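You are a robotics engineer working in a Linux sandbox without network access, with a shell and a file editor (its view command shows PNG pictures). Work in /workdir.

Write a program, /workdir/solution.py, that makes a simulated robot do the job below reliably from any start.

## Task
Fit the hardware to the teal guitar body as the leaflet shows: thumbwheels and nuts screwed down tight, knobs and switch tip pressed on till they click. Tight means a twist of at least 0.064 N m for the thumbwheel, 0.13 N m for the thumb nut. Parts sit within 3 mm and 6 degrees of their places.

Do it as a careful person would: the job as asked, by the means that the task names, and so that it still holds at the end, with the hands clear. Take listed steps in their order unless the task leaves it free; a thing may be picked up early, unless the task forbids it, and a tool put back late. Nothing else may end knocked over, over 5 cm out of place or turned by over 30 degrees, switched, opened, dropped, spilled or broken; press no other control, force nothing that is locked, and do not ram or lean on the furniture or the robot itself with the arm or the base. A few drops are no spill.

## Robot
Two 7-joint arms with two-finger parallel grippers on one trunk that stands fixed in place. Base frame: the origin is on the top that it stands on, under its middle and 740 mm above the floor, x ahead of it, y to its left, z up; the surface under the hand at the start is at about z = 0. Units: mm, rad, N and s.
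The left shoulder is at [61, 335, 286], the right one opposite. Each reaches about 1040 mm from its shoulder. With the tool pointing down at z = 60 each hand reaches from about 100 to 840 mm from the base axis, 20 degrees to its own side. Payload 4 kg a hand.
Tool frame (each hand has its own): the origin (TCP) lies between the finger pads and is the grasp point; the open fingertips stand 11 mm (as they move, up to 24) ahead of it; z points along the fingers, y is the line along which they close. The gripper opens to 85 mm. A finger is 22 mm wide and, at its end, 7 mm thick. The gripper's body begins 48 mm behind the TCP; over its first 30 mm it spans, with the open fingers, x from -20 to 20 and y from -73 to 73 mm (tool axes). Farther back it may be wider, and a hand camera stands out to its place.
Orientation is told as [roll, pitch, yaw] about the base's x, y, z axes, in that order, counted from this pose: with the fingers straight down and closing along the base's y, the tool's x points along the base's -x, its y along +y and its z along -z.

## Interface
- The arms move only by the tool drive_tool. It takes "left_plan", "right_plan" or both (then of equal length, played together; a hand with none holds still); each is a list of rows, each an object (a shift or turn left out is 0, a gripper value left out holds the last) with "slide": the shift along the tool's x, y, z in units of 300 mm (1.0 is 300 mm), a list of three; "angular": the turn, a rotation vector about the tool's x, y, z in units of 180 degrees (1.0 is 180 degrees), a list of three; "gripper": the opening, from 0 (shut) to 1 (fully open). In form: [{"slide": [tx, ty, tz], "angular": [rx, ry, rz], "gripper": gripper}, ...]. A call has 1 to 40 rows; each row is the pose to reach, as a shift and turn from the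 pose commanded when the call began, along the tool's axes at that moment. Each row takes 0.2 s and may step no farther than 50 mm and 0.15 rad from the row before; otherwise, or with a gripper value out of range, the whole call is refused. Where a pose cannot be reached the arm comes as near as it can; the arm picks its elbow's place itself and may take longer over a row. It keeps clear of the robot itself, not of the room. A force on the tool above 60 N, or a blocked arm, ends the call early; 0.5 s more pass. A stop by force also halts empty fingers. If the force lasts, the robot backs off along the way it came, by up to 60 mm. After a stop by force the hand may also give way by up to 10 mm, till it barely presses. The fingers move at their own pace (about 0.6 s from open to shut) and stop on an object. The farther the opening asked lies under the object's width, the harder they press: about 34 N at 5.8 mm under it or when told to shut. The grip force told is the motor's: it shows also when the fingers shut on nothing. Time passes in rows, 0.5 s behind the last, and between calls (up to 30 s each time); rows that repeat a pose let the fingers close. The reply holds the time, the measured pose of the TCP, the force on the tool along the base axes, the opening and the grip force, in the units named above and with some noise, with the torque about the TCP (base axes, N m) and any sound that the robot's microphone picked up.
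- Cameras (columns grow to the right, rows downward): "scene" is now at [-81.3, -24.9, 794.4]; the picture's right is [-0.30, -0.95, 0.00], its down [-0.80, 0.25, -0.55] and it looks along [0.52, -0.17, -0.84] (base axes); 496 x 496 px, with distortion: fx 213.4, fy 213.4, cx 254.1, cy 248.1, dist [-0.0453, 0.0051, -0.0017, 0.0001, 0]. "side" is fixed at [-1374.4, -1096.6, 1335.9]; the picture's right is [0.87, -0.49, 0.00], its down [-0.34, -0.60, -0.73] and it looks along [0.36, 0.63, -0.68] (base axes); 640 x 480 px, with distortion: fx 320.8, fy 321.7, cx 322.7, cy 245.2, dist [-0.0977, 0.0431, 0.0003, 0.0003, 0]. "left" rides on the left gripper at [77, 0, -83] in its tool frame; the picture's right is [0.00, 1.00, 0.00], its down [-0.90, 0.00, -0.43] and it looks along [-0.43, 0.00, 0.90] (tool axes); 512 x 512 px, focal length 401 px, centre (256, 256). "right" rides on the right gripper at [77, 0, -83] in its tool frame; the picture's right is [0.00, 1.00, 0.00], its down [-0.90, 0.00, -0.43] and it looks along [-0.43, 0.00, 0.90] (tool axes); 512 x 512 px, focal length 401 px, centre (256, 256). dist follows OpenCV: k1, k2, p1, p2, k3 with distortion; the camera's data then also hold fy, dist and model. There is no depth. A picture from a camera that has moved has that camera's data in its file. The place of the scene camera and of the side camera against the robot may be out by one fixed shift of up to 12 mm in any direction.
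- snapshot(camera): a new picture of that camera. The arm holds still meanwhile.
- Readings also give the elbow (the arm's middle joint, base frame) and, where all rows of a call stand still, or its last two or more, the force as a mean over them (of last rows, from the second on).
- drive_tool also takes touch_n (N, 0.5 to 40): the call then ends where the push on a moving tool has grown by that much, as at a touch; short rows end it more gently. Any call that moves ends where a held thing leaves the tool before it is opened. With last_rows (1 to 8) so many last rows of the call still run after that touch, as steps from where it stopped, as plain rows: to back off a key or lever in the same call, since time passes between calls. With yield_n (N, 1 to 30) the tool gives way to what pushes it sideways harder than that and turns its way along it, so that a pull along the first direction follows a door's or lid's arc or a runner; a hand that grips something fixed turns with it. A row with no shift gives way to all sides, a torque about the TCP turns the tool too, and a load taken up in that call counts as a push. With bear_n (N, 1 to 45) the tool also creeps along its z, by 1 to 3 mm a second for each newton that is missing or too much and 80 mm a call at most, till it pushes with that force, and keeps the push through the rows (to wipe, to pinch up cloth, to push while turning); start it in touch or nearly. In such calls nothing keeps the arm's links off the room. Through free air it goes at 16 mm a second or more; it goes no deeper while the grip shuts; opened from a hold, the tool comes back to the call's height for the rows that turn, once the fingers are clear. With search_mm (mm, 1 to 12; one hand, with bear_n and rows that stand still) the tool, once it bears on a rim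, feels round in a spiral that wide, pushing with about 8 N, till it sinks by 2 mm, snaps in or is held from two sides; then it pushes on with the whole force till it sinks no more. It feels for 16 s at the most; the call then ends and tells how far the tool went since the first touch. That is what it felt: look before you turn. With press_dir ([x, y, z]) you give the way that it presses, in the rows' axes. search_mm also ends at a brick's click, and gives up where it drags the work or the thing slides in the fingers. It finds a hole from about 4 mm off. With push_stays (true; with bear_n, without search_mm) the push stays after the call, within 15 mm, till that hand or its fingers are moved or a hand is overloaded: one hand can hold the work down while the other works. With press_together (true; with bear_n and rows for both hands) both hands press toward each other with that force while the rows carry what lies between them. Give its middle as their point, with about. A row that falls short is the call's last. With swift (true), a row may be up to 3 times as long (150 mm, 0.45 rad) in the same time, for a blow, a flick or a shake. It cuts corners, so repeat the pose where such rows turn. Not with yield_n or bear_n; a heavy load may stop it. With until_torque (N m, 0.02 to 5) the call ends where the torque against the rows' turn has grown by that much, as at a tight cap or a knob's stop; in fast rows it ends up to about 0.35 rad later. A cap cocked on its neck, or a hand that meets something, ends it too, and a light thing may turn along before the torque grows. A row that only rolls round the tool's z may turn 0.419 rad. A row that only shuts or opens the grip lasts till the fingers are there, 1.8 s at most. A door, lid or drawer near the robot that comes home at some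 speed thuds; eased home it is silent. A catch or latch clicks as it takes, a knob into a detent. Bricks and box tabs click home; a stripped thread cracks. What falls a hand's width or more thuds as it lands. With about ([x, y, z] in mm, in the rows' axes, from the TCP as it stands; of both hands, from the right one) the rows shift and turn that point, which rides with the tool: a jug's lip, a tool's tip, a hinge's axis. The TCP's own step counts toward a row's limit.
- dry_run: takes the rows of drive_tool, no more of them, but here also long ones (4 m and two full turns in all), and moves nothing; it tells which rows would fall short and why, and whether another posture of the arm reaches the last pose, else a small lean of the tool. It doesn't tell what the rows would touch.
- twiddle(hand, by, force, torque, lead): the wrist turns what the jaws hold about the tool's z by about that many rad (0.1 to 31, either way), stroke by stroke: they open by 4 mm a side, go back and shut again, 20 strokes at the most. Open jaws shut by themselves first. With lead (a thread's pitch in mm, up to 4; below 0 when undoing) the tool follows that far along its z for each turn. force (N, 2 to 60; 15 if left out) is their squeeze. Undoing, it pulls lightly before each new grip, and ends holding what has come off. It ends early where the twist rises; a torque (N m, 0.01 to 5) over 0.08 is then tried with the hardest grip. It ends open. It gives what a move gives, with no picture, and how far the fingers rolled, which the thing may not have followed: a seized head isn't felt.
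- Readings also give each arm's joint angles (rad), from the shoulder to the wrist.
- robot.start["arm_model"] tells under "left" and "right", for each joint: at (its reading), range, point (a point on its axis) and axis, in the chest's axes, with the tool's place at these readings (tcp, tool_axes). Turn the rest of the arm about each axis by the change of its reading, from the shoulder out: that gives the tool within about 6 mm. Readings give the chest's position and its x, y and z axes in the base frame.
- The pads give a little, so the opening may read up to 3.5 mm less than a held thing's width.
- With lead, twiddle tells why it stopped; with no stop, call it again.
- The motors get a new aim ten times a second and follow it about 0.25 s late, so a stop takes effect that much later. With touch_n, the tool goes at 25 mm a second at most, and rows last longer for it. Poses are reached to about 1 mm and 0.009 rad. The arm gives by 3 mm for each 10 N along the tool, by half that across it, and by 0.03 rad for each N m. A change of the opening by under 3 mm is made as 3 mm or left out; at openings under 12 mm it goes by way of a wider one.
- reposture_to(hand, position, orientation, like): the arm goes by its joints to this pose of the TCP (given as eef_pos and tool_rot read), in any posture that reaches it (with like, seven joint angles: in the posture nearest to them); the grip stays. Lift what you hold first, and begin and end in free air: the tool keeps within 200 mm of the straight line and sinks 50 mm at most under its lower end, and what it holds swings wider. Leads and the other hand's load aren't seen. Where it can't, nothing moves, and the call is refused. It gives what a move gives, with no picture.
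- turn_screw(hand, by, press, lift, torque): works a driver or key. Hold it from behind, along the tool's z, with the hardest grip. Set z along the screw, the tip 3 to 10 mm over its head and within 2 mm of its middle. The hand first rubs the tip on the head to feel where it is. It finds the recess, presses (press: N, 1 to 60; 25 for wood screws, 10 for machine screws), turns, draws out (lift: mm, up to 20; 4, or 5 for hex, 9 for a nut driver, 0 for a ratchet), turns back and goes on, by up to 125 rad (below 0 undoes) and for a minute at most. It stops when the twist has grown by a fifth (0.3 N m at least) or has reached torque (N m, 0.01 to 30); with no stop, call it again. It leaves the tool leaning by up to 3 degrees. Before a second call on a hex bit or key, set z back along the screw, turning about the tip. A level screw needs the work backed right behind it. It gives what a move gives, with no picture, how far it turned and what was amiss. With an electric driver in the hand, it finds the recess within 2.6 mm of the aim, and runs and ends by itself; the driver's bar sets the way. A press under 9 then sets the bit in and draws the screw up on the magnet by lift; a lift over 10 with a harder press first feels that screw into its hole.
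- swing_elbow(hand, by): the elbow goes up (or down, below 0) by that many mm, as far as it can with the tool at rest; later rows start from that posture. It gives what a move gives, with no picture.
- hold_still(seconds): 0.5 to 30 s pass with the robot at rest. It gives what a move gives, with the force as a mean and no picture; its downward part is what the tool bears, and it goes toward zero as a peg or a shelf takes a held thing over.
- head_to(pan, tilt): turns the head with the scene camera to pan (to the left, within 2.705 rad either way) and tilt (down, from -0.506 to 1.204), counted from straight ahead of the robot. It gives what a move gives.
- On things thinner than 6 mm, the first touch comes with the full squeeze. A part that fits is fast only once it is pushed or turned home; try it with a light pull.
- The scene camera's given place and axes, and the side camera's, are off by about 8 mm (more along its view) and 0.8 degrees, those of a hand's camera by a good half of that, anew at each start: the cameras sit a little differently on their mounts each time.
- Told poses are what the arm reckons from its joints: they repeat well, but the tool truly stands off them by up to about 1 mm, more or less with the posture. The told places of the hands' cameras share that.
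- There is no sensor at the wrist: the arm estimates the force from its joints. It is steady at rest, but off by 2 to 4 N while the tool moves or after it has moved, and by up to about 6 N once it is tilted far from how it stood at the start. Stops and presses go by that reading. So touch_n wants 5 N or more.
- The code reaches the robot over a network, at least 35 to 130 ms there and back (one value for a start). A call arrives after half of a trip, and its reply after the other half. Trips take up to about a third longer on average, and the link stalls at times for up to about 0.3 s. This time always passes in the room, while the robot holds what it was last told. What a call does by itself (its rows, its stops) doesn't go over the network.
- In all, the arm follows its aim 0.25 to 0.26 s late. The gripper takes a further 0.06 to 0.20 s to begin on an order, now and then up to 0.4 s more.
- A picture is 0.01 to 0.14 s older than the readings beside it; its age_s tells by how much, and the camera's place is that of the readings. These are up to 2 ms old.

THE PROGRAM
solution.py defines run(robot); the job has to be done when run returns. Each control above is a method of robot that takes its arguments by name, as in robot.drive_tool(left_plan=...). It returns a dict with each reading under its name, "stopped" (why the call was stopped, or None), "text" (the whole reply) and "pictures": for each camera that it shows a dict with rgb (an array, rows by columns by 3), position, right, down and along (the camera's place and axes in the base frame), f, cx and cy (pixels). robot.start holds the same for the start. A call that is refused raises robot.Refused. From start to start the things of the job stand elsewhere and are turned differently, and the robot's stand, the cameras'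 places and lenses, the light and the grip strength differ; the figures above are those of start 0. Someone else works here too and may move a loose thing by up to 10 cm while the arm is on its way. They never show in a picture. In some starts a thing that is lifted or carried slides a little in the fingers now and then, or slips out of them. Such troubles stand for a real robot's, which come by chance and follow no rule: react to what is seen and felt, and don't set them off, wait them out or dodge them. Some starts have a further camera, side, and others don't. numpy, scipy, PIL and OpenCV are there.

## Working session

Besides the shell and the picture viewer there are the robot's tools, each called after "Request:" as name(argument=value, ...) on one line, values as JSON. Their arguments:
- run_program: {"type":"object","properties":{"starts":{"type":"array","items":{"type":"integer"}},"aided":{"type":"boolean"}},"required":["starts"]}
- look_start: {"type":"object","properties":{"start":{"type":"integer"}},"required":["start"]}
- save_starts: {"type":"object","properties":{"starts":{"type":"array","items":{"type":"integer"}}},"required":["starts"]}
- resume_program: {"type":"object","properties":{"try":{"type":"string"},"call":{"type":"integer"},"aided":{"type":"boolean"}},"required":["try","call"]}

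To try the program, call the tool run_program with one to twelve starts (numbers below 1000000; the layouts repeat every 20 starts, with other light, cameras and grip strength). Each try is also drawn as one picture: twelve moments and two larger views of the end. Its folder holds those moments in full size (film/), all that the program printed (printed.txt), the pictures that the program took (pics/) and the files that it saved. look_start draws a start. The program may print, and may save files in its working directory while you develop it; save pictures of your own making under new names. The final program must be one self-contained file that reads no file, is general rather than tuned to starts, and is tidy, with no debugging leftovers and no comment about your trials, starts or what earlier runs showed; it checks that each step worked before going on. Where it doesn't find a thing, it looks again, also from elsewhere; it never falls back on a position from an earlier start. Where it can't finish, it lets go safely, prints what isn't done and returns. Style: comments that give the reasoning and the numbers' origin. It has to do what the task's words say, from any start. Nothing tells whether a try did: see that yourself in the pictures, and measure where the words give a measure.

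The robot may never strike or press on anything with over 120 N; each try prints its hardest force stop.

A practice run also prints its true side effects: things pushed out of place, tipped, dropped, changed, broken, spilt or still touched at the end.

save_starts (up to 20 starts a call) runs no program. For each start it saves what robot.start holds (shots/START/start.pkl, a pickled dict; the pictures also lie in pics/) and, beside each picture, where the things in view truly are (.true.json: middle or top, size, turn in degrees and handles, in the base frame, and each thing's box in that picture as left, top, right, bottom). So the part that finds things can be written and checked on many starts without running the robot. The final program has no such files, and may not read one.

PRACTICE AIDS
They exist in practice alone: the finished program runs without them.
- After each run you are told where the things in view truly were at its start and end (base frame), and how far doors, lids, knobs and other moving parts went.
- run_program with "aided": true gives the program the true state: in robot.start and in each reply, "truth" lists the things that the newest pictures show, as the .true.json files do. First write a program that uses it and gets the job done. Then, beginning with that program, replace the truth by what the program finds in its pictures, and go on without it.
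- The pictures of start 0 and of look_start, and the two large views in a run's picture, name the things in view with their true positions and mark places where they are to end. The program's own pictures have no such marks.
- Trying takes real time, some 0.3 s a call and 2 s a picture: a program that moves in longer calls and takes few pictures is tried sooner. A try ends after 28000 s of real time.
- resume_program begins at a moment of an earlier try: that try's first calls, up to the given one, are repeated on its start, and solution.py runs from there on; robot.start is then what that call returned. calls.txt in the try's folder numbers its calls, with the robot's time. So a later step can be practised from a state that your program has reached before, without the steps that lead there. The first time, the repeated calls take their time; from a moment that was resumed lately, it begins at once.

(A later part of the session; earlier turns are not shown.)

Request:
run_program(starts=[20,21,23,25,26,48,50,51,32,33,35,36], aided=true)

```text
start 20: the program ran to its end; ended at 2335 s after 1186 calls; force stops 0; side effects: none; picture: runs/020_start20/film.png
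truly, at the start (base frame, mm): tailpiece spacer middle [461.0, 319.0, 6.0], turned -39.0 degrees; guitar bridge middle [140.0, 172.0, 7.0], turned 22.0 degrees; tailpiece middle [505.0, 156.0, 8.0], turned -102.0 degrees; neck pickup middle [247.0, -450.0, 13.0], turned 56.0 degrees; pickup ring middle [276.0, -547.0, 6.0], turned -90.0 degrees; bridge pickup middle [363.0, -374.0, 13.0], turned -17.0 degrees; pickup ring middle [425.0, -483.0, 6.0], turned 90.0 degrees; pickguard middle [540.0, -418.0, 14.0], turned -88.0 degrees; switch ring middle [543.0, -519.0, 14.0], turned -88.0 degrees; thumbwheel middle [352.0, 159.0, 6.0], turned -35.0 degrees; thumbwheel middle [357.0, 286.0, 6.0], turned 158.0 degrees; thumb nut middle [252.0, 211.0, 8.0], turned -153.0 degrees; thumb nut middle [402.0, 160.0, 8.0], turned -138.0 degrees; volume knob middle [236.0, 141.0, 10.0], turned 156.0 degrees; volume knob middle [561.0, 224.0, 8.0], turned 147.0 degrees; tone knob middle [67.0, 224.0, 8.0], turned 11.0 degrees
truly, at the end (base frame, mm): guitar bridge middle [349.0, -47.0, 63.0], turned -90.0 degrees; tailpiece middle [349.0, 3.0, 60.0], turned 90.0 degrees; neck pickup middle [247.0, -450.0, 13.0], turned 56.0 degrees; pickup ring middle [276.0, -547.0, 6.0], turned -90.0 degrees; bridge pickup middle [363.0, -374.0, 13.0], turned -17.0 degrees; pickup ring middle [425.0, -483.0, 6.0], turned 90.0 degrees; pickguard middle [540.0, -418.0, 14.0], turned -88.0 degrees; switch ring middle [543.0, -519.0, 14.0], turned -88.0 degrees; thumbwheel middle [312.0, -47.0, 52.0], turned -10.0 degrees; thumbwheel middle [386.0, -47.0, 52.0], turned 147.0 degrees; thumb nut middle [390.0, 3.0, 72.0], turned 127.0 degrees; thumb nut middle [308.0, 3.0, 72.0], turned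 -149.0 degrees; volume knob middle [236.0, 141.0, 10.0], turned 156.0 degrees; volume knob middle [561.0, 224.0, 8.0], turned 147.0 degrees; tone knob middle [67.0, 224.0, 8.0], turned 11.0 degrees; tone knob middle [435.0, 221.0, 10.0], turned 92.0 degrees
Trying again: the right arm was stopped on its way: dropped.
Trying again: the right arm was stopped on its way: dropped.
Trying again: the right arm was stopped on its way: dropped.
Trying again: the right arm was stopped on its way: dropped.
Trying again: the left arm was stopped on its way: dropped.
Trying again: the right arm was stopped on its way: dropped.
Trying again: the right arm was stopped on its way: dropped.
Trying again: the right arm was stopped on its way: dropped.
Trying again: the right arm was stopped on its way: dropped.
Not done: bridge pickup, neck pickup, pickup ring, pickup ring, pickguard, switch ring, switch tip, tone knob, tone knob, volume knob, volume knob.

start 21: the program ran to its end; ended at 2855 s after 2118 calls; force stops 0; side effects: none; picture: runs/020_start21/film.png
truly, at the start (base frame, mm): tailpiece spacer middle [337.0, 274.0, 6.0], turned -114.0 degrees; guitar bridge middle [440.0, 170.0, 9.0], turned -109.0 degrees; tailpiece middle [203.0, 175.0, 8.0], turned 172.0 degrees; neck pickup middle [270.0, -475.0, 13.0], turned -104.0 degrees; pickup ring middle [291.0, -402.0, 6.0], turned -90.0 degrees; bridge pickup middle [92.0, -441.0, 11.0], turned -162.0 degrees; pickup ring middle [573.0, -462.0, 4.0], turned 19.0 degrees; pickguard middle [415.0, -463.0, 16.0], turned -99.0 degrees; switch ring middle [399.0, -563.0, 16.0], turned -99.0 degrees; thumbwheel middle [325.0, 233.0, 6.0], turned -139.0 degrees; thumbwheel middle [349.0, 329.0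, 6.0], turned 127.0 degrees; thumb nut middle [587.0, 180.0, 6.0], turned -2.0 degrees; thumb nut middle [522.0, 266.0, 7.0], turned 39.0 degrees; volume knob middle [354.0, 149.0, 10.0], turned -90.0 degrees; volume knob middle [260.0, 329.0, 10.0], turned -27.0 degrees; tone knob middle [269.0, 277.0, 10.0], turned 88.0 degrees
truly, at the end (base frame, mm): tailpiece spacer middle [289.0, 145.0, 6.0], turned 95.0 degrees; tailpiece spacer middle [337.0, 274.0, 6.0], turned -114.0 degrees; guitar bridge middle [440.0, 170.0, 9.0], turned -109.0 degrees; tailpiece middle [203.0, 175.0, 8.0], turned 172.0 degrees; neck pickup middle [348.0, -184.0, 45.0], turned -90.0 degrees; pickup ring middle [348.0, -185.0, 50.0], turned -90.0 degrees; bridge pickup middle [349.0, -89.0, 45.0], turned 90.0 degrees; pickup ring middle [349.0, -89.0, 50.0], turned -90.0 degrees; pickguard middle [174.0, -234.0, 3.0], turned -135.0 degrees; switch ring middle [433.0, -240.0, 48.0], turned -47.0 degrees; thumbwheel middle [325.0, 233.0, 6.0], turned -139.0 degrees; thumbwheel middle [349.0, 329.0, 6.0], turned 127.0 degrees; thumb nut middle [522.0, 266.0, 7.0], turned 39.0 degrees; volume knob middle [251.0, -75.0, 56.0], turned -81.0 degrees; volume knob middle [233.0, -25.0, 56.0], turned 75.0 degrees; tone knob middle [243.0, 25.0, 56.0], turned 89.0 degrees
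Trying again: the right arm was stopped on its way: dropped.
Trying again: the right arm was stopped on its way: dropped.
Trying again: the right arm was stopped on its way: dropped.
Trying again: the right arm was stopped on its way: dropped.
Trying again: the right arm was stopped on its way: dropped.
Trying again: the right arm was stopped on its way: dropped.
Trying again: the pickguard does not go onto its seat.
Trying again: the right arm was stopped on its way: dropped.
Trying again: no hand had room to take a pickguard.
Trying again: no hand had room to take a pickguard.
Trying again: no hand had room to take a pickguard.
Trying again: no hand had room to take a pickguard.
Trying again: no hand had room to take a pickguard.
Trying again: no hand had room to take a pickguard.
Trying again: no hand had room to take a pickguard.
Trying again: no hand had room to take a pickguard.
gave up too long: pickguard
Not done: thumbwheel, thumbwheel, bridge, spacer, spacer, tailpiece, thumb nut, thumb nut, pickguard, switch ring, switch tip, tone knob, tone knob, volume knob, volume knob.
Trying again: the right arm was stopped on its way: dropped.
Trying again: the left arm was stopped on its way: dropped.
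Trying again: the right arm was stopped on its way: dropped.
Trying again: the right arm was stopped on its way: dropped.
Trying again: the right arm was stopped on its way: dropped.
Trying again: the right arm was stopped on its way: dropped.
Trying again: the right arm was stopped on its way: dropped.
Trying again: the right arm was stopped on its way: dropped.
Not done: thumbwheel, thumbwheel, bridge, spacer, spacer, tailpiece, thumb nut, thumb nut, pickguard.

start 23: the program ran to its end; ended at 4605 s after 3457 calls; force stops 0; side effects: none; picture: runs/020_start23/film.png
truly, at the start (base frame, mm): tailpiece spacer middle [484.0, 308.0, 6.0], turned 163.0 degrees; guitar bridge middle [264.0, 296.0, 9.0], turned -117.0 degrees; tailpiece middle [365.0, 261.0, 8.0], turned -41.0 degrees; neck pickup middle [409.0, -336.0, 13.0], turned 89.0 degrees; pickup ring middle [317.0, -252.0, 6.0], turned -71.0 degrees; bridge pickup middle [135.0, -242.0, 11.0], turned 70.0 degrees; pickup ring middle [207.0, -363.0, 6.0], turned -33.0 degrees; pickguard middle [486.0, -312.0, 16.0], turned -87.0 degrees; switch ring middle [492.0, -413.0, 16.0], turned -87.0 degrees; thumbwheel middle [408.0, 428.0, 6.0], turned -55.0 degrees; thumbwheel middle [481.0, 253.0, 6.0], turned 11.0 degrees; thumb nut middle [584.0, 337.0, 6.0], turned 16.0 degrees; thumb nut middle [239.0, 368.0, 8.0], turned 2.0 degrees; volume knob middle [526.0, 331.0, 9.0], turned -153.0 degrees; volume knob middle [110.0, 200.0, 8.0], turned 134.0 degrees; tone knob middle [162.0, 244.0, 8.0], turned -90.0 degrees
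truly, at the end (base frame, mm): tailpiece spacer middle [484.0, 308.0, 6.0], turned 163.0 degrees; tailpiece spacer middle [246.0, 410.0, 6.0], turned -80.0 degrees; guitar bridge middle [264.0, 296.0, 9.0], turned -117.0 degrees; tailpiece middle [365.0, 261.0, 8.0], turned -41.0 degrees; neck pickup middle [349.0, -84.0, 45.0], turned -90.0 degrees; pickup ring middle [349.0, 12.0, 50.0], turned -90.0 degrees; bridge pickup middle [348.0, 13.0, 45.0], turned -90.0 degrees; pickup ring middle [349.0, -85.0, 50.0], turned -90.0 degrees; pickguard middle [456.0, -301.0, 11.0], turned -82.0 degrees; switch ring middle [435.0, -282.0, 8.0], turned -74.0 degrees; thumbwheel middle [408.0, 428.0, 6.0], turned -55.0 degrees; thumbwheel middle [481.0, 253.0, 6.0], turned 11.0 degrees; thumb nut middle [584.0, 337.0, 6.0], turned 16.0 degrees; thumb nut middle [239.0, 368.0, 8.0], turned 2.0 degrees; volume knob middle [402.0, 217.0, 14.0], turned 148.0 degrees; volume knob middle [251.0, 25.0, 56.0], turned -160.0 degrees
had room to take a pickguard.
Trying again: no hand had room to take a pickguard.
Trying again: no hand had room to take a pickguard.
Trying again: no hand had room to take a pickguard.
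gave up no hand had room to take a pickguard
Not done: thumbwheel, thumbwheel, bridge, spacer, spacer, tailpiece, thumb nut, thumb nut, pickguard, switch ring, switch tip, tone knob, tone knob, volume knob, volume knob.
Trying again: the right arm was stopped on its way: dropped.
Trying again: no hand had room to take a switch ring.
Trying again: no hand had room to take a switch ring.
Trying again: no hand had room to take a switch ring.
Trying again: no hand had room to take a switch ring.
Trying again: no hand had room to take a switch ring.
Trying again: no hand had room to take a switch ring.
Trying again: no hand had room to take a switch ring.
Trying again: no hand had room to take a switch ring.
Trying again: no hand had room to take a switch ring.
Trying again: no hand had room to take a switch ring.
gave up no hand had room to take a switch ring
Not done: thumbwheel, thumbwheel, bridge, spacer, spacer, tailpiece, thumb nut, thumb nut, pickguard, switch ring, switch tip, tone knob, tone knob, volume knob, volume knob.
The switch tip is not at [574. 254.]; looking for it.
Trying again: the right arm was stopped on its way: dropped.
Trying again: the right arm was stopped on its way: dropped.
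Trying again: the left arm was stopped on its way: dropped.
The tone knob is not at [395. 362.]; looking for it.
Trying again: neither hand gets over the tone knob.
Trying again: the right arm was stopped on its way: dropped.
Trying again: the right arm was stopped on its way: dropped.
Trying again: the right arm was stopped on its way: dropped.
Trying again: the left arm was stopped on its way: dropped.
Trying again: no hand had room to take a volume knob.
Trying again: no hand had room to take a volume knob.
Trying again: no hand had room to take a volume knob.
Trying again: no hand had room to take a volume knob.
Trying again: no hand had room to take a volume knob.
Trying again: no hand had room to take a volume knob.
Trying again: no hand had room to take a volume knob.
Trying again: no hand had room to take a volume knob.
Trying again: no hand had room to take a volume knob.
Trying again: no hand had room to take a volume knob.
Stopped time is up
Not done: thumbwheel, thumbwheel, bridge, spacer, spacer, tailpiece, thumb nut, thumb nut, pickguard, switch ring, volume knob.

start 25: the program ran to its end; ended at 2543 s after 1984 calls; force stops 0; side effects: none; picture: runs/020_start25/film.png
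truly, at the start (base frame, mm): tailpiece spacer middle [424.0, 336.0, 6.0], turned -27.0 degrees; guitar bridge middle [349.0, 248.0, 9.0], turned -101.0 degrees; tailpiece middle [505.0, 240.0, 8.0], turned 97.0 degrees; neck pickup middle [146.0, -251.0, 11.0], turned -176.0 degrees; pickup ring middle [292.0, -249.0, 6.0], turned -90.0 degrees; bridge pickup middle [309.0, -339.0, 13.0], turned 129.0 degrees; pickup ring middle [597.0, -279.0, 4.0], turned -78.0 degrees; pickguard middle [472.0, -322.0, 16.0], turned -91.0 degrees; switch ring middle [470.0, -423.0, 16.0], turned -91.0 degrees; thumbwheel middle [574.0, 285.0, 4.0], turned -30.0 degrees; thumbwheel middle [422.0, 226.0, 6.0], turned 94.0 degrees; thumb nut middle [430.0, 375.0, 8.0], turned 84.0 degrees; thumb nut middle [290.0, 418.0, 8.0], turned 108.0 degrees; volume knob middle [104.0, 241.0, 8.0], turned -115.0 degrees; volume knob middle [524.0, 369.0, 9.0], turned 124.0 degrees; tone knob middle [486.0, 422.0, 10.0], turned -61.0 degrees
truly, at the end (base frame, mm): tailpiece spacer middle [418.0, 343.0, 6.0], turned -16.0 degrees; tailpiece spacer middle [294.0, 307.0, 6.0], turned 124.0 degrees; guitar bridge middle [349.0, 248.0, 9.0], turned -101.0 degrees; tailpiece middle [505.0, 240.0, 8.0], turned 97.0 degrees; neck pickup middle [350.0, -85.0, 45.0], turned 90.0 degrees; pickup ring middle [349.0, -85.0, 50.0], turned -90.0 degrees; bridge pickup middle [350.0, 11.0, 45.0], turned 90.0 degrees; pickup ring middle [349.0, 11.0, 50.0], turned -90.0 degrees; pickguard middle [517.0, -313.0, 4.0], turned -89.0 degrees; switch ring middle [433.0, -140.0, 48.0], turned 70.0 degrees; thumbwheel middle [422.0, 226.0, 6.0], turned 94.0 degrees; thumb nut middle [430.0, 375.0, 8.0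], turned 84.0 degrees; thumb nut middle [290.0, 418.0, 8.0], turned 108.0 degrees; volume knob middle [233.0, 75.0, 56.0], turned -18.0 degrees; volume knob middle [251.0, 25.0, 56.0], turned 165.0 degrees; tone knob middle [243.0, 125.0, 56.0], turned -126.0 degrees
Trying again: the left arm was stopped on its way: dropped.
Trying again: the right arm was stopped: stopped in row 3 (right hand): the held thing left the tool; the commanded pose is now the measured one.
Trying again: the left arm was stopped on its way: dropped.
Trying again: the left arm was stopped on its way: dropped.
Trying again: the right arm was stopped on its way: dropped.
Trying again: the left arm was stopped on its way: dropped.
Trying again: the right arm was stopped on its way: dropped.
Trying again: the fingers met something 4 mm above the grip on the pickguard.
Trying again: no hand had room to take a pickguard.
Trying again: no hand had room to take a pickguard.
Trying again: no hand had room to take a pickguard.
Trying again: no hand had room to take a pickguard.
Trying again: no hand had room to take a pickguard.
Trying again: no hand had room to take a pickguard.
Trying again: no hand had room to take a pickguard.
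Trying again: no hand had room to take a pickguard.
Trying again: no hand had room to take a pickguard.
gave up no hand had room to take a pickguard
Not done: thumbwheel, thumbwheel, bridge, spacer, spacer, tailpiece, thumb nut, thumb nut, pickguard, switch ring, switch tip, tone knob, tone knob, volume knob, volume knob.
Trying again: the right arm was stopped on its way: dropped.
Trying again: neither hand gets over the switch tip.
Trying again: the left arm was stopped on its way: dropped.
Trying again: the left arm was stopped on its way: dropped.
Trying again: the left arm was stopped on its way: dropped.
Trying again: the left arm was stopped on its way: dropped.
Trying again: the left arm was stopped on its way: dropped.
Trying again: the right arm was stopped on its way: dropped.
Not done: thumbwheel, thumbwheel, bridge, spacer, spacer, tailpiece, thumb nut, thumb nut, pickguard.

start 26: the program ran to its end; ended at 2512 s after 1993 calls; force stops 0; side effects: none; picture: runs/020_start26/film.png
truly, at the start (base frame, mm): tailpiece spacer middle [477.0, 304.0, 6.0], turned -16.0 degrees; tailpiece spacer middle [190.0, 195.0, 6.0], turned 97.0 degrees; guitar bridge middle [146.0, 124.0, 7.0], turned 162.0 degrees; tailpiece middle [629.0, 220.0, 6.0], turned 177.0 degrees; neck pickup middle [249.0, -378.0, 13.0], turned -168.0 degrees; pickup ring middle [415.0, -386.0, 6.0], turned 55.0 degrees; bridge pickup middle [269.0, -528.0, 13.0], turned 71.0 degrees; pickup ring middle [426.0, -499.0, 6.0], turned 170.0 degrees; pickguard middle [578.0, -402.0, 14.0], turned -111.0 degrees; switch ring middle [541.0, -496.0, 14.0], turned -111.0 degrees; thumbwheel middle [521.0, 226.0, 5.0], turned 116.0 degrees; thumbwheel middle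 [360.0, 128.0, 6.0], turned 178.0 degrees; thumb nut middle [168.0, 254.0, 6.0], turned -7.0 degrees; thumb nut middle [511.0, 160.0, 8.0], turned -17.0 degrees; volume knob middle [238.0, 218.0, 10.0], turned -73.0 degrees; volume knob middle [328.0, 288.0, 10.0], turned 162.0 degrees
truly, at the end (base frame, mm): tailpiece spacer middle [190.0, 195.0, 6.0], turned 97.0 degrees; guitar bridge middle [146.0, 124.0, 7.0], turned 162.0 degrees; tailpiece middle [629.0, 220.0, 6.0], turned 177.0 degrees; neck pickup middle [348.0, -184.0, 45.0], turned -90.0 degrees; pickup ring middle [348.0, -185.0, 50.0], turned -90.0 degrees; bridge pickup middle [350.0, -88.0, 45.0], turned -90.0 degrees; pickup ring middle [349.0, -88.0, 50.0], turned -89.0 degrees; pickguard middle [545.0, -396.0, 9.0], turned -102.0 degrees; switch ring middle [434.0, -240.0, 48.0], turned -142.0 degrees; thumbwheel middle [521.0, 226.0, 5.0], turned 116.0 degrees; thumbwheel middle [360.0, 128.0, 6.0], turned 178.0 degrees; thumb nut middle [168.0, 254.0, 6.0], turned -7.0 degrees; thumb nut middle [511.0, 160.0, 8.0], turned -17.0 degrees; volume knob middle [251.0, -75.0, 56.0], turned -85.0 degrees; volume knob middle [233.0, -25.0, 56.0], turned 117.0 degrees; tone knob middle [243.0, 25.0, 56.0], turned 84.0 degrees
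Trying again: the right arm was stopped on its way: dropped.
Trying again: the left arm was stopped on its way: dropped.
Trying again: the right arm was stopped on its way: dropped.
The pickup ring is not at [ 414. -384.]; looking for it.
Trying again: the right arm was stopped on its way: dropped.
Trying again: the right arm was stopped on its way: dropped.
Trying again: no hand had room to take a pickguard.
Trying again: no hand had room to take a pickguard.
Trying again: no hand had room to take a pickguard.
Trying again: no hand had room to take a pickguard.
Trying again: no hand had room to take a pickguard.
Trying again: no hand had room to take a pickguard.
Trying again: no hand had room to take a pickguard.
Trying again: no hand had room to take a pickguard.
Trying again: no hand had room to take a pickguard.
Trying again: no hand had room to take a pickguard.
gave up no hand had room to take a pickguard
Not done: thumbwheel, thumbwheel, bridge, spacer, spacer, tailpiece, thumb nut, thumb nut, pickguard, switch ring, switch tip, tone knob, tone knob, volume knob, volume knob.
Trying again: the right arm was stopped on its way: dropped.
Trying again: the right arm was stopped on its way: dropped.
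Trying again: the right arm was stopped on its way: dropped.
Trying again: the right arm was stopped on its way: dropped.
Trying again: the right arm was stopped on its way: dropped.
Trying again: the right arm was stopped on its way: dropped.
Trying again: the right arm was stopped on its way: dropped.
Trying again: the right arm was stopped on its way: dropped.
Not done: thumbwheel, thumbwheel, bridge, spacer, spacer, tailpiece, thumb nut, thumb nut, pickguard.

start 48: the program ran to its end; ended at 3342 s after 1525 calls; force stops 0; side effects: none; picture: runs/020_start48/film.png
truly, at the start (base frame, mm): tailpiece spacer middle [560.0, 144.0, 4.0], turned 100.0 degrees; tailpiece spacer middle [353.0, 341.0, 6.0], turned -117.0 degrees; guitar bridge middle [154.0, 211.0, 8.0], turned 62.0 degrees; tailpiece middle [379.0, 145.0, 8.0], turned 85.0 degrees; neck pickup middle [197.0, -382.0, 13.0], turned 90.0 degrees; pickup ring middle [504.0, -578.0, 4.0], turned -87.0 degrees; bridge pickup middle [201.0, -513.0, 13.0], turned -131.0 degrees; pickup ring middle [329.0, -472.0, 6.0], turned 108.0 degrees; pickguard middle [518.0, -396.0, 15.0], turned -62.0 degrees; switch ring middle [564.0, -486.0, 14.0], turned -62.0 degrees; thumbwheel middle [285.0, 196.0, 6.0], turned 175.0 degrees; thumbwheel middle [237.0, 179.0, 6.0], turned 129.0 degrees; thumb nut middle [508.0, 204.0, 8.0], turned 43.0 degrees; thumb nut middle [466.0, 213.0, 8.0], turned -34.0 degrees; volume knob middle [104.0, 44.0, 8.0], turned 97.0 degrees; volume knob middle [400.0, 265.0, 10.0], turned -11.0 degrees
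truly, at the end (base frame, mm): tailpiece spacer middle [389.0, 3.0, 50.0], turned -98.0 degrees; tailpiece spacer middle [307.0, 3.0, 50.0], turned -56.0 degrees; guitar bridge middle [349.0, -47.0, 63.0], turned 91.0 degrees; tailpiece middle [349.0, 3.0, 60.0], turned 91.0 degrees; neck pickup middle [197.0, -382.0, 13.0], turned 90.0 degrees; pickup ring middle [504.0, -578.0, 4.0], turned -87.0 degrees; bridge pickup middle [201.0, -513.0, 13.0], turned -131.0 degrees; pickup ring middle [329.0, -472.0, 6.0], turned 108.0 degrees; pickguard middle [518.0, -396.0, 15.0], turned -62.0 degrees; switch ring middle [564.0, -486.0, 14.0], turned -62.0 degrees; thumbwheel middle [311.0, -47.0, 52.0], turned -136.0 degrees; thumbwheel middle [385.0, -47.0, 52.0], turned -18.0 degrees; thumb nut middle [389.0, 3.0, 72.0], turned -1.0 degrees; thumb nut middle [307.0, 3.0, 72.0], turned -103.0 degrees; volume knob middle [104.0, 44.0, 8.0], turned 97.0 degrees; volume knob middle [400.0, 265.0, 10.0], turned -11.0 degrees
Trying again: the right arm was stopped on its way: dropped.
Trying again: the right arm was stopped on its way: dropped.
Trying again: the right arm was stopped on its way: dropped.
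gave up too long: thumbwheel
Not done: thumbwheel, bridge, spacer, spacer, tailpiece, thumb nut, thumb nut, bridge pickup, neck pickup, pickup ring, pickup ring, pickguard, switch ring, switch tip, tone knob, tone knob, volume knob, volume knob.
Trying again: the right arm was stopped on its way: dropped.
Trying again: the right arm was stopped on its way: dropped.
Trying again: the right arm was stopped on its way: dropped.
Trying again: the left arm was stopped on its way: dropped.
Trying again: the right arm was stopped on its way: dropped.
Trying again: the left arm was stopped on its way: dropped.
Trying again: the left arm was stopped on its way: dropped.
Trying again: the left arm was stopped on its way: dropped.
Trying again: the left arm was stopped on its way: dropped.
Trying again: the left arm was stopped on its way: dropped.
Not done: thumbwheel, bridge pickup, neck pickup, pickup ring, pickup ring, pickguard, switch ring, switch tip, tone knob, tone knob, volume knob, volume knob.

start 50: the program ran to its end; ended at 2867 s after 1561 calls; force stops 0; side effects: none; picture: runs/020_start50/film.png
truly, at the start (base frame, mm): guitar bridge middle [246.0, 96.0, 9.0], turned -99.0 degrees; tailpiece middle [484.0, 257.0, 8.0], turned -59.0 degrees; neck pickup middle [182.0, -418.0, 13.0], turned 60.0 degrees; pickup ring middle [287.0, -419.0, 6.0], turned -84.0 degrees; bridge pickup middle [148.0, -580.0, 13.0], turned 162.0 degrees; pickup ring middle [363.0, -552.0, 6.0], turned 39.0 degrees; pickguard middle [476.0, -440.0, 15.0], turned -87.0 degrees; switch ring middle [481.0, -541.0, 14.0], turned -87.0 degrees; thumbwheel middle [321.0, 102.0, 6.0], turned 137.0 degrees; thumbwheel middle [263.0, 155.0, 6.0], turned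 89.0 degrees; thumb nut middle [15.0, 270.0, 6.0], turned -170.0 degrees; thumb nut middle [95.0, 70.0, 6.0], turned -112.0 degrees; volume knob middle [486.0, 173.0, 8.0], turned 170.0 degrees; tone knob middle [323.0, 273.0, 10.0], turned 44.0 degrees; tone knob middle [431.0, 152.0, 10.0], turned 103.0 degrees; leaflet middle [576.0, -150.0, 133.0], turned -90.0 degrees
truly, at the end (base frame, mm): tailpiece spacer middle [259.0, -46.0, 50.0], turned 172.0 degrees; tailpiece spacer middle [340.0, -47.0, 50.0], turned 29.0 degrees; guitar bridge middle [299.0, -97.0, 63.0], turned -90.0 degrees; tailpiece middle [315.0, 66.0, 8.0], turned 78.0 degrees; neck pickup middle [182.0, -418.0, 13.0], turned 60.0 degrees; pickup ring middle [287.0, -419.0, 6.0], turned -84.0 degrees; bridge pickup middle [148.0, -580.0, 13.0], turned 162.0 degrees; pickup ring middle [363.0, -552.0, 6.0], turned 39.0 degrees; pickguard middle [476.0, -440.0, 15.0], turned -87.0 degrees; switch ring middle [481.0, -541.0, 14.0], turned -87.0 degrees; thumbwheel middle [336.0, -97.0, 52.0], turned 173.0 degrees; thumbwheel middle [262.0, -97.0, 52.0], turned 114.0 degrees; thumb nut middle [340.0, -47.0, 72.0], turned 14.0 degrees; thumb nut middle [258.0, -47.0, 72.0], turned -144.0 degrees; volume knob middle [486.0, 173.0, 8.0], turned 170.0 degrees; volume knob middle [83.0, 20.0, 8.0], turned 12.0 degrees
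Trying again: the right arm was stopped on its way: dropped.
Trying again: the right arm was stopped on its way: dropped.
Trying again: the right arm was stopped on its way: dropped.
Trying again: the right arm was stopped on its way: dropped.
Trying again: the right arm was stopped on its way: dropped.
Trying again: the right arm was stopped on its way: dropped.
Trying again: the left arm was stopped on its way: dropped.
Trying again: no hand had room to take a tailpiece.
Trying again: no hand had room to take a tailpiece.
Trying again: no hand had room to take a tailpiece.
Trying again: no hand had room to take a tailpiece.
Trying again: no hand had room to take a tailpiece.
Trying again: no hand had room to take a tailpiece.
Trying again: no hand had room to take a tailpiece.
Trying again: no hand had room to take a tailpiece.
Trying again: no hand had room to take a tailpiece.
Trying again: no hand had room to take a tailpiece.
gave up no hand had room to take a tailpiece
Not done: tailpiece, thumb nut, thumb nut, bridge pickup, neck pickup, pickup ring, pickup ring, pickguard, switch ring, switch tip, tone knob, tone knob, volume knob, volume knob.
Trying again: the right arm was stopped on its way: dropped.
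Trying again: the right arm was stopped on its way: dropped.
Not done: tailpiece, bridge pickup, neck pickup, pickup ring, pickup ring, pickguard, switch ring, switch tip, tone knob, tone knob, volume knob, volume knob.

start 51: the program ran to its end; ended at 3463 s after 1561 calls; force stops 0; side effects: none; picture: runs/020_start51/film.png
truly, at the start (base frame, mm): guitar bridge middle [505.0, 425.0, 8.0], turned -29.0 degrees; tailpiece middle [291.0, 275.0, 8.0], turned -95.0 degrees; neck pickup middle [287.0, -471.0, 13.0], turned -143.0 degrees; pickup ring middle [407.0, -303.0, 6.0], turned -81.0 degrees; bridge pickup middle [127.0, -248.0, 11.0], turned 177.0 degrees; pickup ring middle [570.0, -424.0, 4.0], turned -32.0 degrees; pickguard middle [388.0, -415.0, 16.0], turned -69.0 degrees; switch ring middle [424.0, -510.0, 16.0], turned -69.0 degrees; thumbwheel middle [221.0, 376.0, 6.0], turned -37.0 degrees; thumb nut middle [451.0, 225.0, 8.0], turned -70.0 degrees; thumb nut middle [573.0, 235.0, 6.0], turned -111.0 degrees; volume knob middle [397.0, 290.0, 10.0], turned -12.0 degrees; volume knob middle [524.0, 277.0, 9.0], turned 33.0 degrees; tone knob middle [485.0, 338.0, 10.0], turned -91.0 degrees; tone knob middle [349.0, 342.0, 10.0], turned -26.0 degrees; switch tip middle [88.0, 246.0, 6.0], turned 18.0 degrees
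truly, at the end (base frame, mm): tailpiece spacer middle [390.0, 53.0, 50.0], turned 146.0 degrees; tailpiece spacer middle [307.0, 53.0, 50.0], turned -34.0 degrees; guitar bridge middle [348.0, 3.0, 63.0], turned 90.0 degrees; tailpiece middle [349.0, 53.0, 60.0], turned -90.0 degrees; neck pickup middle [287.0, -471.0, 13.0], turned -143.0 degrees; pickup ring middle [407.0, -303.0, 6.0], turned -81.0 degrees; bridge pickup middle [127.0, -248.0, 11.0], turned 177.0 degrees; pickup ring middle [570.0, -424.0, 4.0], turned -32.0 degrees; pickguard middle [388.0, -415.0, 16.0], turned -69.0 degrees; switch ring middle [424.0, -510.0, 16.0], turned -69.0 degrees; thumbwheel middle [312.0, 3.0, 52.0], turned -140.0 degrees; thumbwheel middle [385.0, 3.0, 52.0], turned -98.0 degrees; thumb nut middle [308.0, 53.0, 72.0], turned -71.0 degrees; thumb nut middle [390.0, 53.0, 72.0], turned -179.0 degrees; volume knob middle [397.0, 290.0, 10.0], turned -12.0 degrees; volume knob middle [524.0, 277.0, 9.0], turned 33.0 degrees
Trying again: the right arm was stopped on its way: dropped.
Trying again: the right arm was stopped on its way: dropped.
The thumbwheel is not at [237. 215.]; looking for it.
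Trying again: the left arm was stopped on its way: dropped.
gave up too long: thumbwheel
Not done: thumbwheel, bridge, spacer, spacer, tailpiece, thumb nut, thumb nut, bridge pickup, neck pickup, pickup ring, pickup ring, pickguard, switch ring, switch tip, tone knob, tone knob, volume knob, volume knob.
Trying again: the left arm was stopped on its way: dropped.
Trying again: the right arm was stopped on its way: dropped.
Trying again: the left arm was stopped on its way: dropped.
Trying again: the right arm was stopped on its way: dropped.
Trying again: the right arm was stopped on its way: dropped.
Trying again: the right arm was stopped: stopped in row 3 (right hand): the held thing left the tool; the commanded pose is now the measured one.
Trying again: the right arm was stopped on its way: dropped.
Trying again: the right arm was stopped on its way: dropped.
Trying again: the left arm was stopped on its way: dropped.
Trying again: the left arm was stopped on its way: dropped.
Not done: thumbwheel, bridge pickup, neck pickup, pickup ring, pickup ring, pickguard, switch ring, switch tip, tone knob, tone knob, volume knob, volume knob.

start 32: the program ran to its end; ended at 3279 s after 2471 calls; force stops 0; side effects: none; picture: runs/020_start32/film.png
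truly, at the start (base frame, mm): tailpiece spacer middle [375.0, 14.0, 6.0], turned 137.0 degrees; guitar bridge middle [281.0, 57.0, 9.0], turned -91.0 degrees; tailpiece middle [74.0, 126.0, 6.0], turned 47.0 degrees; neck pickup middle [274.0, -695.0, 13.0], turned -165.0 degrees; pickup ring middle [101.0, -580.0, 5.0], turned 58.0 degrees; bridge pickup middle [282.0, -574.0, 13.0], turned -36.0 degrees; pickup ring middle [578.0, -583.0, 4.0], turned 33.0 degrees; pickguard middle [412.0, -600.0, 16.0], turned -113.0 degrees; switch ring middle [373.0, -694.0, 16.0], turned -113.0 degrees; thumbwheel middle [334.0, -22.0, 6.0], turned 32.0 degrees; thumbwheel middle [15.0, -77.0, 4.0], turned -105.0 degrees; thumb nut middle [335.0, 128.0, 8.0], turned -153.0 degrees; thumb nut middle [192.0, 96.0, 8.0], turned 70.0 degrees; volume knob middle [423.0, -18.0, 10.0], turned -175.0 degrees; volume knob middle [409.0, 98.0, 10.0], turned -135.0 degrees; tone knob middle [243.0, 151.0, 10.0], turned -79.0 degrees
truly, at the end (base frame, mm): guitar bridge middle [281.0, 57.0, 9.0], turned -91.0 degrees; tailpiece middle [74.0, 126.0, 6.0], turned 47.0 degrees; neck pickup middle [300.0, -336.0, 45.0], turned -90.0 degrees; pickup ring middle [300.0, -335.0, 50.0], turned -89.0 degrees; bridge pickup middle [296.0, -457.0, 29.0], turned 6.0 degrees; pickup ring middle [299.0, -238.0, 50.0], turned 90.0 degrees; pickguard middle [226.0, -320.0, 54.0], turned -89.0 degrees; switch ring middle [383.0, -390.0, 48.0], turned 137.0 degrees; thumbwheel middle [15.0, -77.0, 4.0], turned -105.0 degrees; thumb nut middle [335.0, 128.0, 8.0], turned -153.0 degrees; thumb nut middle [192.0, 96.0, 8.0], turned 70.0 degrees; volume knob middle [201.0, -225.0, 56.0], turned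 169.0 degrees; volume knob middle [183.0, -175.0, 56.0], turned 177.0 degrees; tone knob middle [231.0, -90.0, 56.0], turned -85.0 degrees; tone knob middle [193.0, -125.0, 56.0], turned -65.0 degrees; scrap tray middle [287.0, 780.0, 15.0], turned -90.0 degrees
Trying again: the right arm was stopped on its way: dropped.
Trying again: the right arm was stopped on its way: dropped.
The bridge pickup is not at [452. 161.]; looking for it.
The bridge pickup is not at [294.  54.]; looking for it.
Trying again: no bridge pickup is to be seen on the bench.
gave up too long: bridge pickup
Not done: thumbwheel, thumbwheel, bridge, spacer, spacer, tailpiece, thumb nut, thumb nut, bridge pickup, neck pickup, pickup ring, pickup ring, pickguard, switch ring, switch tip, tone knob, tone knob, volume knob, volume knob.
Trying again: the right arm was stopped on its way: dropped.
Trying again: the right arm was stopped on its way: dropped.
Trying again: the right arm was stopped on its way: dropped.
Trying again: the right arm was stopped: stopped in row 3 (right hand): the held thing left the tool; the commanded pose is now the measured one.
Trying again: the fingers shut to 0 mm on a pickup ring of 10 mm.
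The pickup ring is not at [ 383. -494.]; looking for it.
Trying again: the right arm was stopped on its way: dropped.
Trying again: the right arm was stopped on its way: dropped.
Trying again: the fingers met something 13 mm above the grip on the pickguard.
Trying again: the fingers shut to 10 mm on a pickguard of 43 mm.
The pickguard is not at [ 228. -321.]; looking for it.
Trying again: the fingers shut to 3 mm on a pickguard of 45 mm.
Trying again: the right arm was stopped on its way: dropped.
Trying again: the right arm was stopped on its way: dropped.
Trying again: the fingers shut to 0 mm on a switch ring of 33 mm.
Trying again: no hand had room to take a switch ring.
Trying again: no hand had room to take a switch ring.
Trying again: the right arm was stopped on its way: dropped.
Trying again: the right arm was stopped on its way: dropped.
Trying again: the left arm was stopped on its way: dropped.
Trying again: the right arm was stopped on its way: dropped.
Trying again: the left arm was stopped on its way: dropped.
Trying again: the left arm was stopped on its way: dropped.
Trying again: the left arm was stopped on its way: dropped.
Not done: thumbwheel, thumbwheel, bridge, spacer, spacer, tailpiece, thumb nut, thumb nut, bridge pickup.

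start 33: the program ran to its end; ended at 2984 s after 2314 calls; force stops 0; side effects: none; picture: runs/020_start33/film.png
truly, at the start (base frame, mm): tailpiece spacer middle [481.0, 215.0, 6.0], turned 132.0 degrees; guitar bridge middle [311.0, 72.0, 9.0], turned 140.0 degrees; tailpiece middle [417.0, 50.0, 8.0], turned -90.0 degrees; neck pickup middle [327.0, -629.0, 13.0], turned -152.0 degrees; pickup ring middle [92.0, -573.0, 4.0], turned 143.0 degrees; bridge pickup middle [145.0, -444.0, 11.0], turned -4.0 degrees; pickup ring middle [549.0, -699.0, 4.0], turned -153.0 degrees; pickguard middle [501.0, -484.0, 16.0], turned -76.0 degrees; switch ring middle [526.0, -582.0, 16.0], turned -76.0 degrees; thumbwheel middle [176.0, 32.0, 5.0], turned 141.0 degrees; thumbwheel middle [147.0, 92.0, 4.0], turned 134.0 degrees; thumb nut middle [582.0, 93.0, 6.0], turned 164.0 degrees; thumb nut middle [421.0, 232.0, 8.0], turned -18.0 degrees; volume knob middle [211.0, 228.0, 10.0], turned 89.0 degrees; volume knob middle [538.0, 67.0, 8.0], turned 102.0 degrees; tone knob middle [448.0, 141.0, 10.0], turned 169.0 degrees
truly, at the end (base frame, mm): 
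Trying again: the right arm was stopped on its way: dropped.
Trying again: the right arm was stopped on its way: dropped.
Trying again: the right arm was stopped on its way: dropped.
Trying again: the right arm was stopped on its way: dropped.
Trying again: the right arm was stopped on its way: dropped.
Trying again: the right arm was stopped on its way: dropped.
Trying again: no hand had room to take a pickguard.
Trying again: no hand had room to take a pickguard.
Trying again: no hand had room to take a pickguard.
Trying again: no hand had room to take a pickguard.
Trying again: no hand had room to take a pickguard.
Trying again: no hand had room to take a pickguard.
Trying again: no hand had room to take a pickguard.
Trying again: no hand had room to take a pickguard.
Trying again: no hand had room to take a pickguard.
Trying again: no hand had room to take a pickguard.
gave up no hand had room to take a pickguard
Not done: thumbwheel, thumbwheel, bridge, spacer, spacer, tailpiece, thumb nut, thumb nut, pickguard, switch ring, switch tip, tone knob, tone knob, volume knob, volume knob.
Trying again: the right arm was stopped on its way: dropped.
Trying again: the fingers shut to 0 mm on a switch ring of 33 mm.
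Trying again: no hand had room to take a switch ring.
Trying again: the fingers shut to 0 mm on a switch ring of 33 mm.
Trying again: the fingers shut to 0 mm on a switch ring of 33 mm.
Trying again: no hand had room to take a switch ring.
Trying again: no hand had room to take a switch ring.
Trying again: no hand had room to take a switch ring.
Trying again: no hand had room to take a switch ring.
Trying again: no hand had room to take a switch ring.
Trying again: no hand had room to take a switch ring.
gave up no hand had room to take a switch ring
Not done: thumbwheel, thumbwheel, bridge, spacer, spacer, tailpiece, thumb nut, thumb nut, pickguard, switch ring, switch tip, tone knob, tone knob, volume knob, volume knob.
Trying again: the right arm was stopped on its way: dropped.
Trying again: the right arm was stopped on its way: dropped.
Trying again: the right arm was stopped on its way: dropped.
Trying again: the right arm was stopped on its way: dropped.
Trying again: the right arm was stopped on its way: dropped.
Not done: thumbwheel, thumbwheel, bridge, spacer, spacer, tailpiece, thumb nut, thumb nut, pickguard, switch ring.

start 35: the program ran to its end; ended at 3658 s after 2636 calls; force stops 0; side effects: none; picture: runs/020_start35/film.png
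truly, at the start (base frame, mm): tailpiece spacer middle [425.0, 376.0, 6.0], turned 21.0 degrees; tailpiece spacer middle [269.0, 411.0, 6.0], turned 60.0 degrees; guitar bridge middle [138.0, 133.0, 8.0], turned 105.0 degrees; tailpiece middle [177.0, 334.0, 8.0], turned -170.0 degrees; neck pickup middle [358.0, -342.0, 13.0], turned -147.0 degrees; pickup ring middle [197.0, -304.0, 6.0], turned 13.0 degrees; bridge pickup middle [523.0, -456.0, 13.0], turned 94.0 degrees; pickup ring middle [332.0, -476.0, 5.0], turned -47.0 degrees; pickguard middle [451.0, -273.0, 16.0], turned -93.0 degrees; switch ring middle [446.0, -374.0, 16.0], turned -93.0 degrees; thumbwheel middle [257.0, 249.0, 6.0], turned 37.0 degrees; thumbwheel middle [461.0, 315.0, 6.0], turned -43.0 degrees; thumb nut middle [257.0, 355.0, 8.0], turned -148.0 degrees; thumb nut middle [521.0, 262.0, 7.0], turned 19.0 degrees; volume knob middle [448.0, 247.0, 10.0], turned -64.0 degrees; volume knob middle [365.0, 434.0, 10.0], turned -6.0 degrees
truly, at the end (base frame, mm): tailpiece spacer middle [269.0, 411.0, 6.0], turned 60.0 degrees; guitar bridge middle [138.0, 133.0, 8.0], turned 105.0 degrees; tailpiece middle [177.0, 334.0, 8.0], turned -170.0 degrees; neck pickup middle [350.0, -84.0, 45.0], turned 90.0 degrees; pickup ring middle [271.0, -196.0, 26.0], turned -16.0 degrees; bridge pickup middle [301.0, -250.0, 13.0], turned -1.0 degrees; pickup ring middle [349.0, 12.0, 50.0], turned 90.0 degrees; pickguard middle [499.0, -322.0, 4.0], turned -115.0 degrees; switch ring middle [395.0, -188.0, 4.0], turned 86.0 degrees; thumbwheel middle [257.0, 249.0, 6.0], turned 37.0 degrees; thumbwheel middle [461.0, 315.0, 6.0], turned -43.0 degrees; thumb nut middle [257.0, 355.0, 8.0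], turned -148.0 degrees; thumb nut middle [521.0, 262.0, 7.0], turned 19.0 degrees; volume knob middle [448.0, 247.0, 10.0], turned -64.0 degrees; volume knob middle [365.0, 434.0, 10.0], turned -6.0 degrees; tone knob middle [392.0, 297.0, 10.0], turned 153.0 degrees
to be seen on the bench.
Trying again: no pickup ring is to be seen on the bench.
Trying again: no pickup ring is to be seen on the bench.
Trying again: no pickup ring is to be seen on the bench.
gave up too long: pickup ring
Not done: thumbwheel, thumbwheel, bridge, spacer, spacer, tailpiece, thumb nut, thumb nut, bridge pickup, pickup ring, pickguard, switch ring, switch tip, tone knob, tone knob, volume knob, volume knob.
The pickguard is not at [ 452. -274.]; looking for it.
Trying again: the fingers met something 6 mm above the grip on the pickguard.
Trying again: the right arm was stopped on its way: dropped.
Trying again: the fingers met something 7 mm above the grip on the pickguard.
Trying again: the fingers shut to 0 mm on a pickguard of 47 mm.
Trying again: the fingers shut to 0 mm on a pickguard of 47 mm.
Trying again: no hand had room to take a pickguard.
Trying again: no hand had room to take a pickguard.
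Trying again: no hand had room to take a pickguard.
Trying again: no hand had room to take a pickguard.
Trying again: no hand had room to take a pickguard.
Trying again: no hand had room to take a pickguard.
gave up no hand had room to take a pickguard
Not done: thumbwheel, thumbwheel, bridge, spacer, spacer, tailpiece, thumb nut, thumb nut, bridge pickup, pickup ring, pickguard, switch ring, switch tip, tone knob, tone knob, volume knob, volume knob.
Trying again: the right arm was stopped on its way: dropped.
The switch ring is not at [ 394. -188.]; looking for it.
Trying again: no hand had room to take a switch ring.
Trying again: no hand had room to take a switch ring.
Trying again: no hand had room to take a switch ring.
Trying again: no hand had room to take a switch ring.
Trying again: no hand had room to take a switch ring.
Trying again: no hand had room to take a switch ring.
Trying again: no hand had room to take a switch ring.
Trying again: no hand had room to take a switch ring.
Trying again: no hand had room to take a switch ring.
Trying again: no hand had room to take a switch ring.
gave up no hand had room to take a switch ring
Not done: thumbwheel, thumbwheel, bridge, spacer, spacer, tailpiece, thumb nut, thumb nut, bridge pickup, pickup ring, pickguard, switch ring, switch tip, tone knob, tone knob, volume knob, volume knob.
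Not done: thumbwheel, thumbwheel, bridge, spacer, spacer, tailpiece, thumb nut, thumb nut, bridge pickup, pickup ring, pickguard, switch ring, switch tip, tone knob, tone knob, volume knob, volume knob.

start 36: the program ran to its end; ended at 3075 s after 1830 calls; force stops 0; side effects: none; picture: runs/020_start36/film.png
truly, at the start (base frame, mm): tailpiece spacer middle [325.0, 433.0, 6.0], turned 0.0 degrees; tailpiece spacer middle [380.0, 307.0, 6.0], turned 17.0 degrees; guitar bridge middle [177.0, 235.0, 8.0], turned 86.0 degrees; tailpiece middle [429.0, 247.0, 8.0], turned -83.0 degrees; neck pickup middle [386.0, -275.0, 13.0], turned 4.0 degrees; pickup ring middle [658.0, -351.0, 4.0], turned 24.0 degrees; bridge pickup middle [138.0, -246.0, 11.0], turned 11.0 degrees; pickup ring middle [318.0, -398.0, 6.0], turned 171.0 degrees; pickguard middle [483.0, -294.0, 16.0], turned -90.0 degrees; switch ring middle [483.0, -395.0, 16.0], turned -90.0 degrees; thumbwheel middle [152.0, 337.0, 4.0], turned 1.0 degrees; thumb nut middle [538.0, 276.0, 6.0], turned 140.0 degrees; thumb nut middle [361.0, 357.0, 8.0], turned -164.0 degrees; volume knob middle [370.0, 409.0, 10.0], turned -33.0 degrees; volume knob middle [302.0, 248.0, 10.0], turned 179.0 degrees; tone knob middle [204.0, 312.0, 10.0], turned 91.0 degrees
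truly, at the end (base frame, mm): tailpiece spacer middle [389.0, 103.0, 50.0], turned -53.0 degrees; tailpiece spacer middle [307.0, 103.0, 50.0], turned -21.0 degrees; guitar bridge middle [348.0, 53.0, 59.0], turned 90.0 degrees; tailpiece middle [349.0, 104.0, 60.0], turned -90.0 degrees; neck pickup middle [386.0, -275.0, 13.0], turned 4.0 degrees; pickup ring middle [658.0, -351.0, 4.0], turned 24.0 degrees; bridge pickup middle [138.0, -246.0, 11.0], turned 11.0 degrees; pickup ring middle [318.0, -398.0, 6.0], turned 171.0 degrees; pickguard middle [483.0, -294.0, 16.0], turned -90.0 degrees; switch ring middle [483.0, -395.0, 16.0], turned -90.0 degrees; thumbwheel middle [311.0, 53.0, 52.0], turned 19.0 degrees; thumb nut middle [389.0, 103.0, 72.0], turned 9.0 degrees; thumb nut middle [307.0, 103.0, 72.0], turned 21.0 degrees; volume knob middle [370.0, 409.0, 10.0], turned -33.0 degrees; volume knob middle [302.0, 248.0, 10.0], turned 179.0 degrees; tone knob middle [204.0, 312.0, 10.0], turned 91.0 degrees
Trying again: the left arm was stopped on its way: dropped.
Trying again: the right arm was stopped on its way: dropped.
Trying again: the right arm was stopped on its way: dropped.
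The thumbwheel is not at [213. 233.]; looking for it.
Trying again: the fingers shut to 0 mm on a thumbwheel of 19 mm.
Trying again: no hand had room to take a thumbwheel.
Trying again: no hand had room to take a thumbwheel.
Trying again: the right arm was stopped on its way: a row was out of reach.
Trying again: no hand had room to take a thumbwheel.
Trying again: no hand had room to take a thumbwheel.
gave up too long: thumbwheel
Not done: thumbwheel, bridge, spacer, spacer, tailpiece, thumb nut, thumb nut, bridge pickup, neck pickup, pickup ring, pickup ring, pickguard, switch ring, switch tip, tone knob, tone knob, volume knob, volume knob.
Trying again: the right arm was stopped on its way: dropped.
Trying again: the right arm was stopped on its way: dropped.
Trying again: the left arm was stopped on its way: dropped.
Trying again: the right arm was stopped on its way: stopped in row 7 (right hand): the held thing left the tool; the commanded pose is now the measured one.
Trying again: the right arm was stopped on its way: dropped.
Trying again: the left arm was stopped on its way: dropped.
Trying again: the left arm was stopped on its way: dropped.
Trying again: the right arm was stopped on its way: dropped.
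Trying again: the left arm was stopped on its way: dropped.
Not done: thumbwheel, bridge pickup, neck pickup, pickup ring, pickup ring, pickguard, switch ring, switch tip, tone knob, tone knob, volume knob, volume knob.
```

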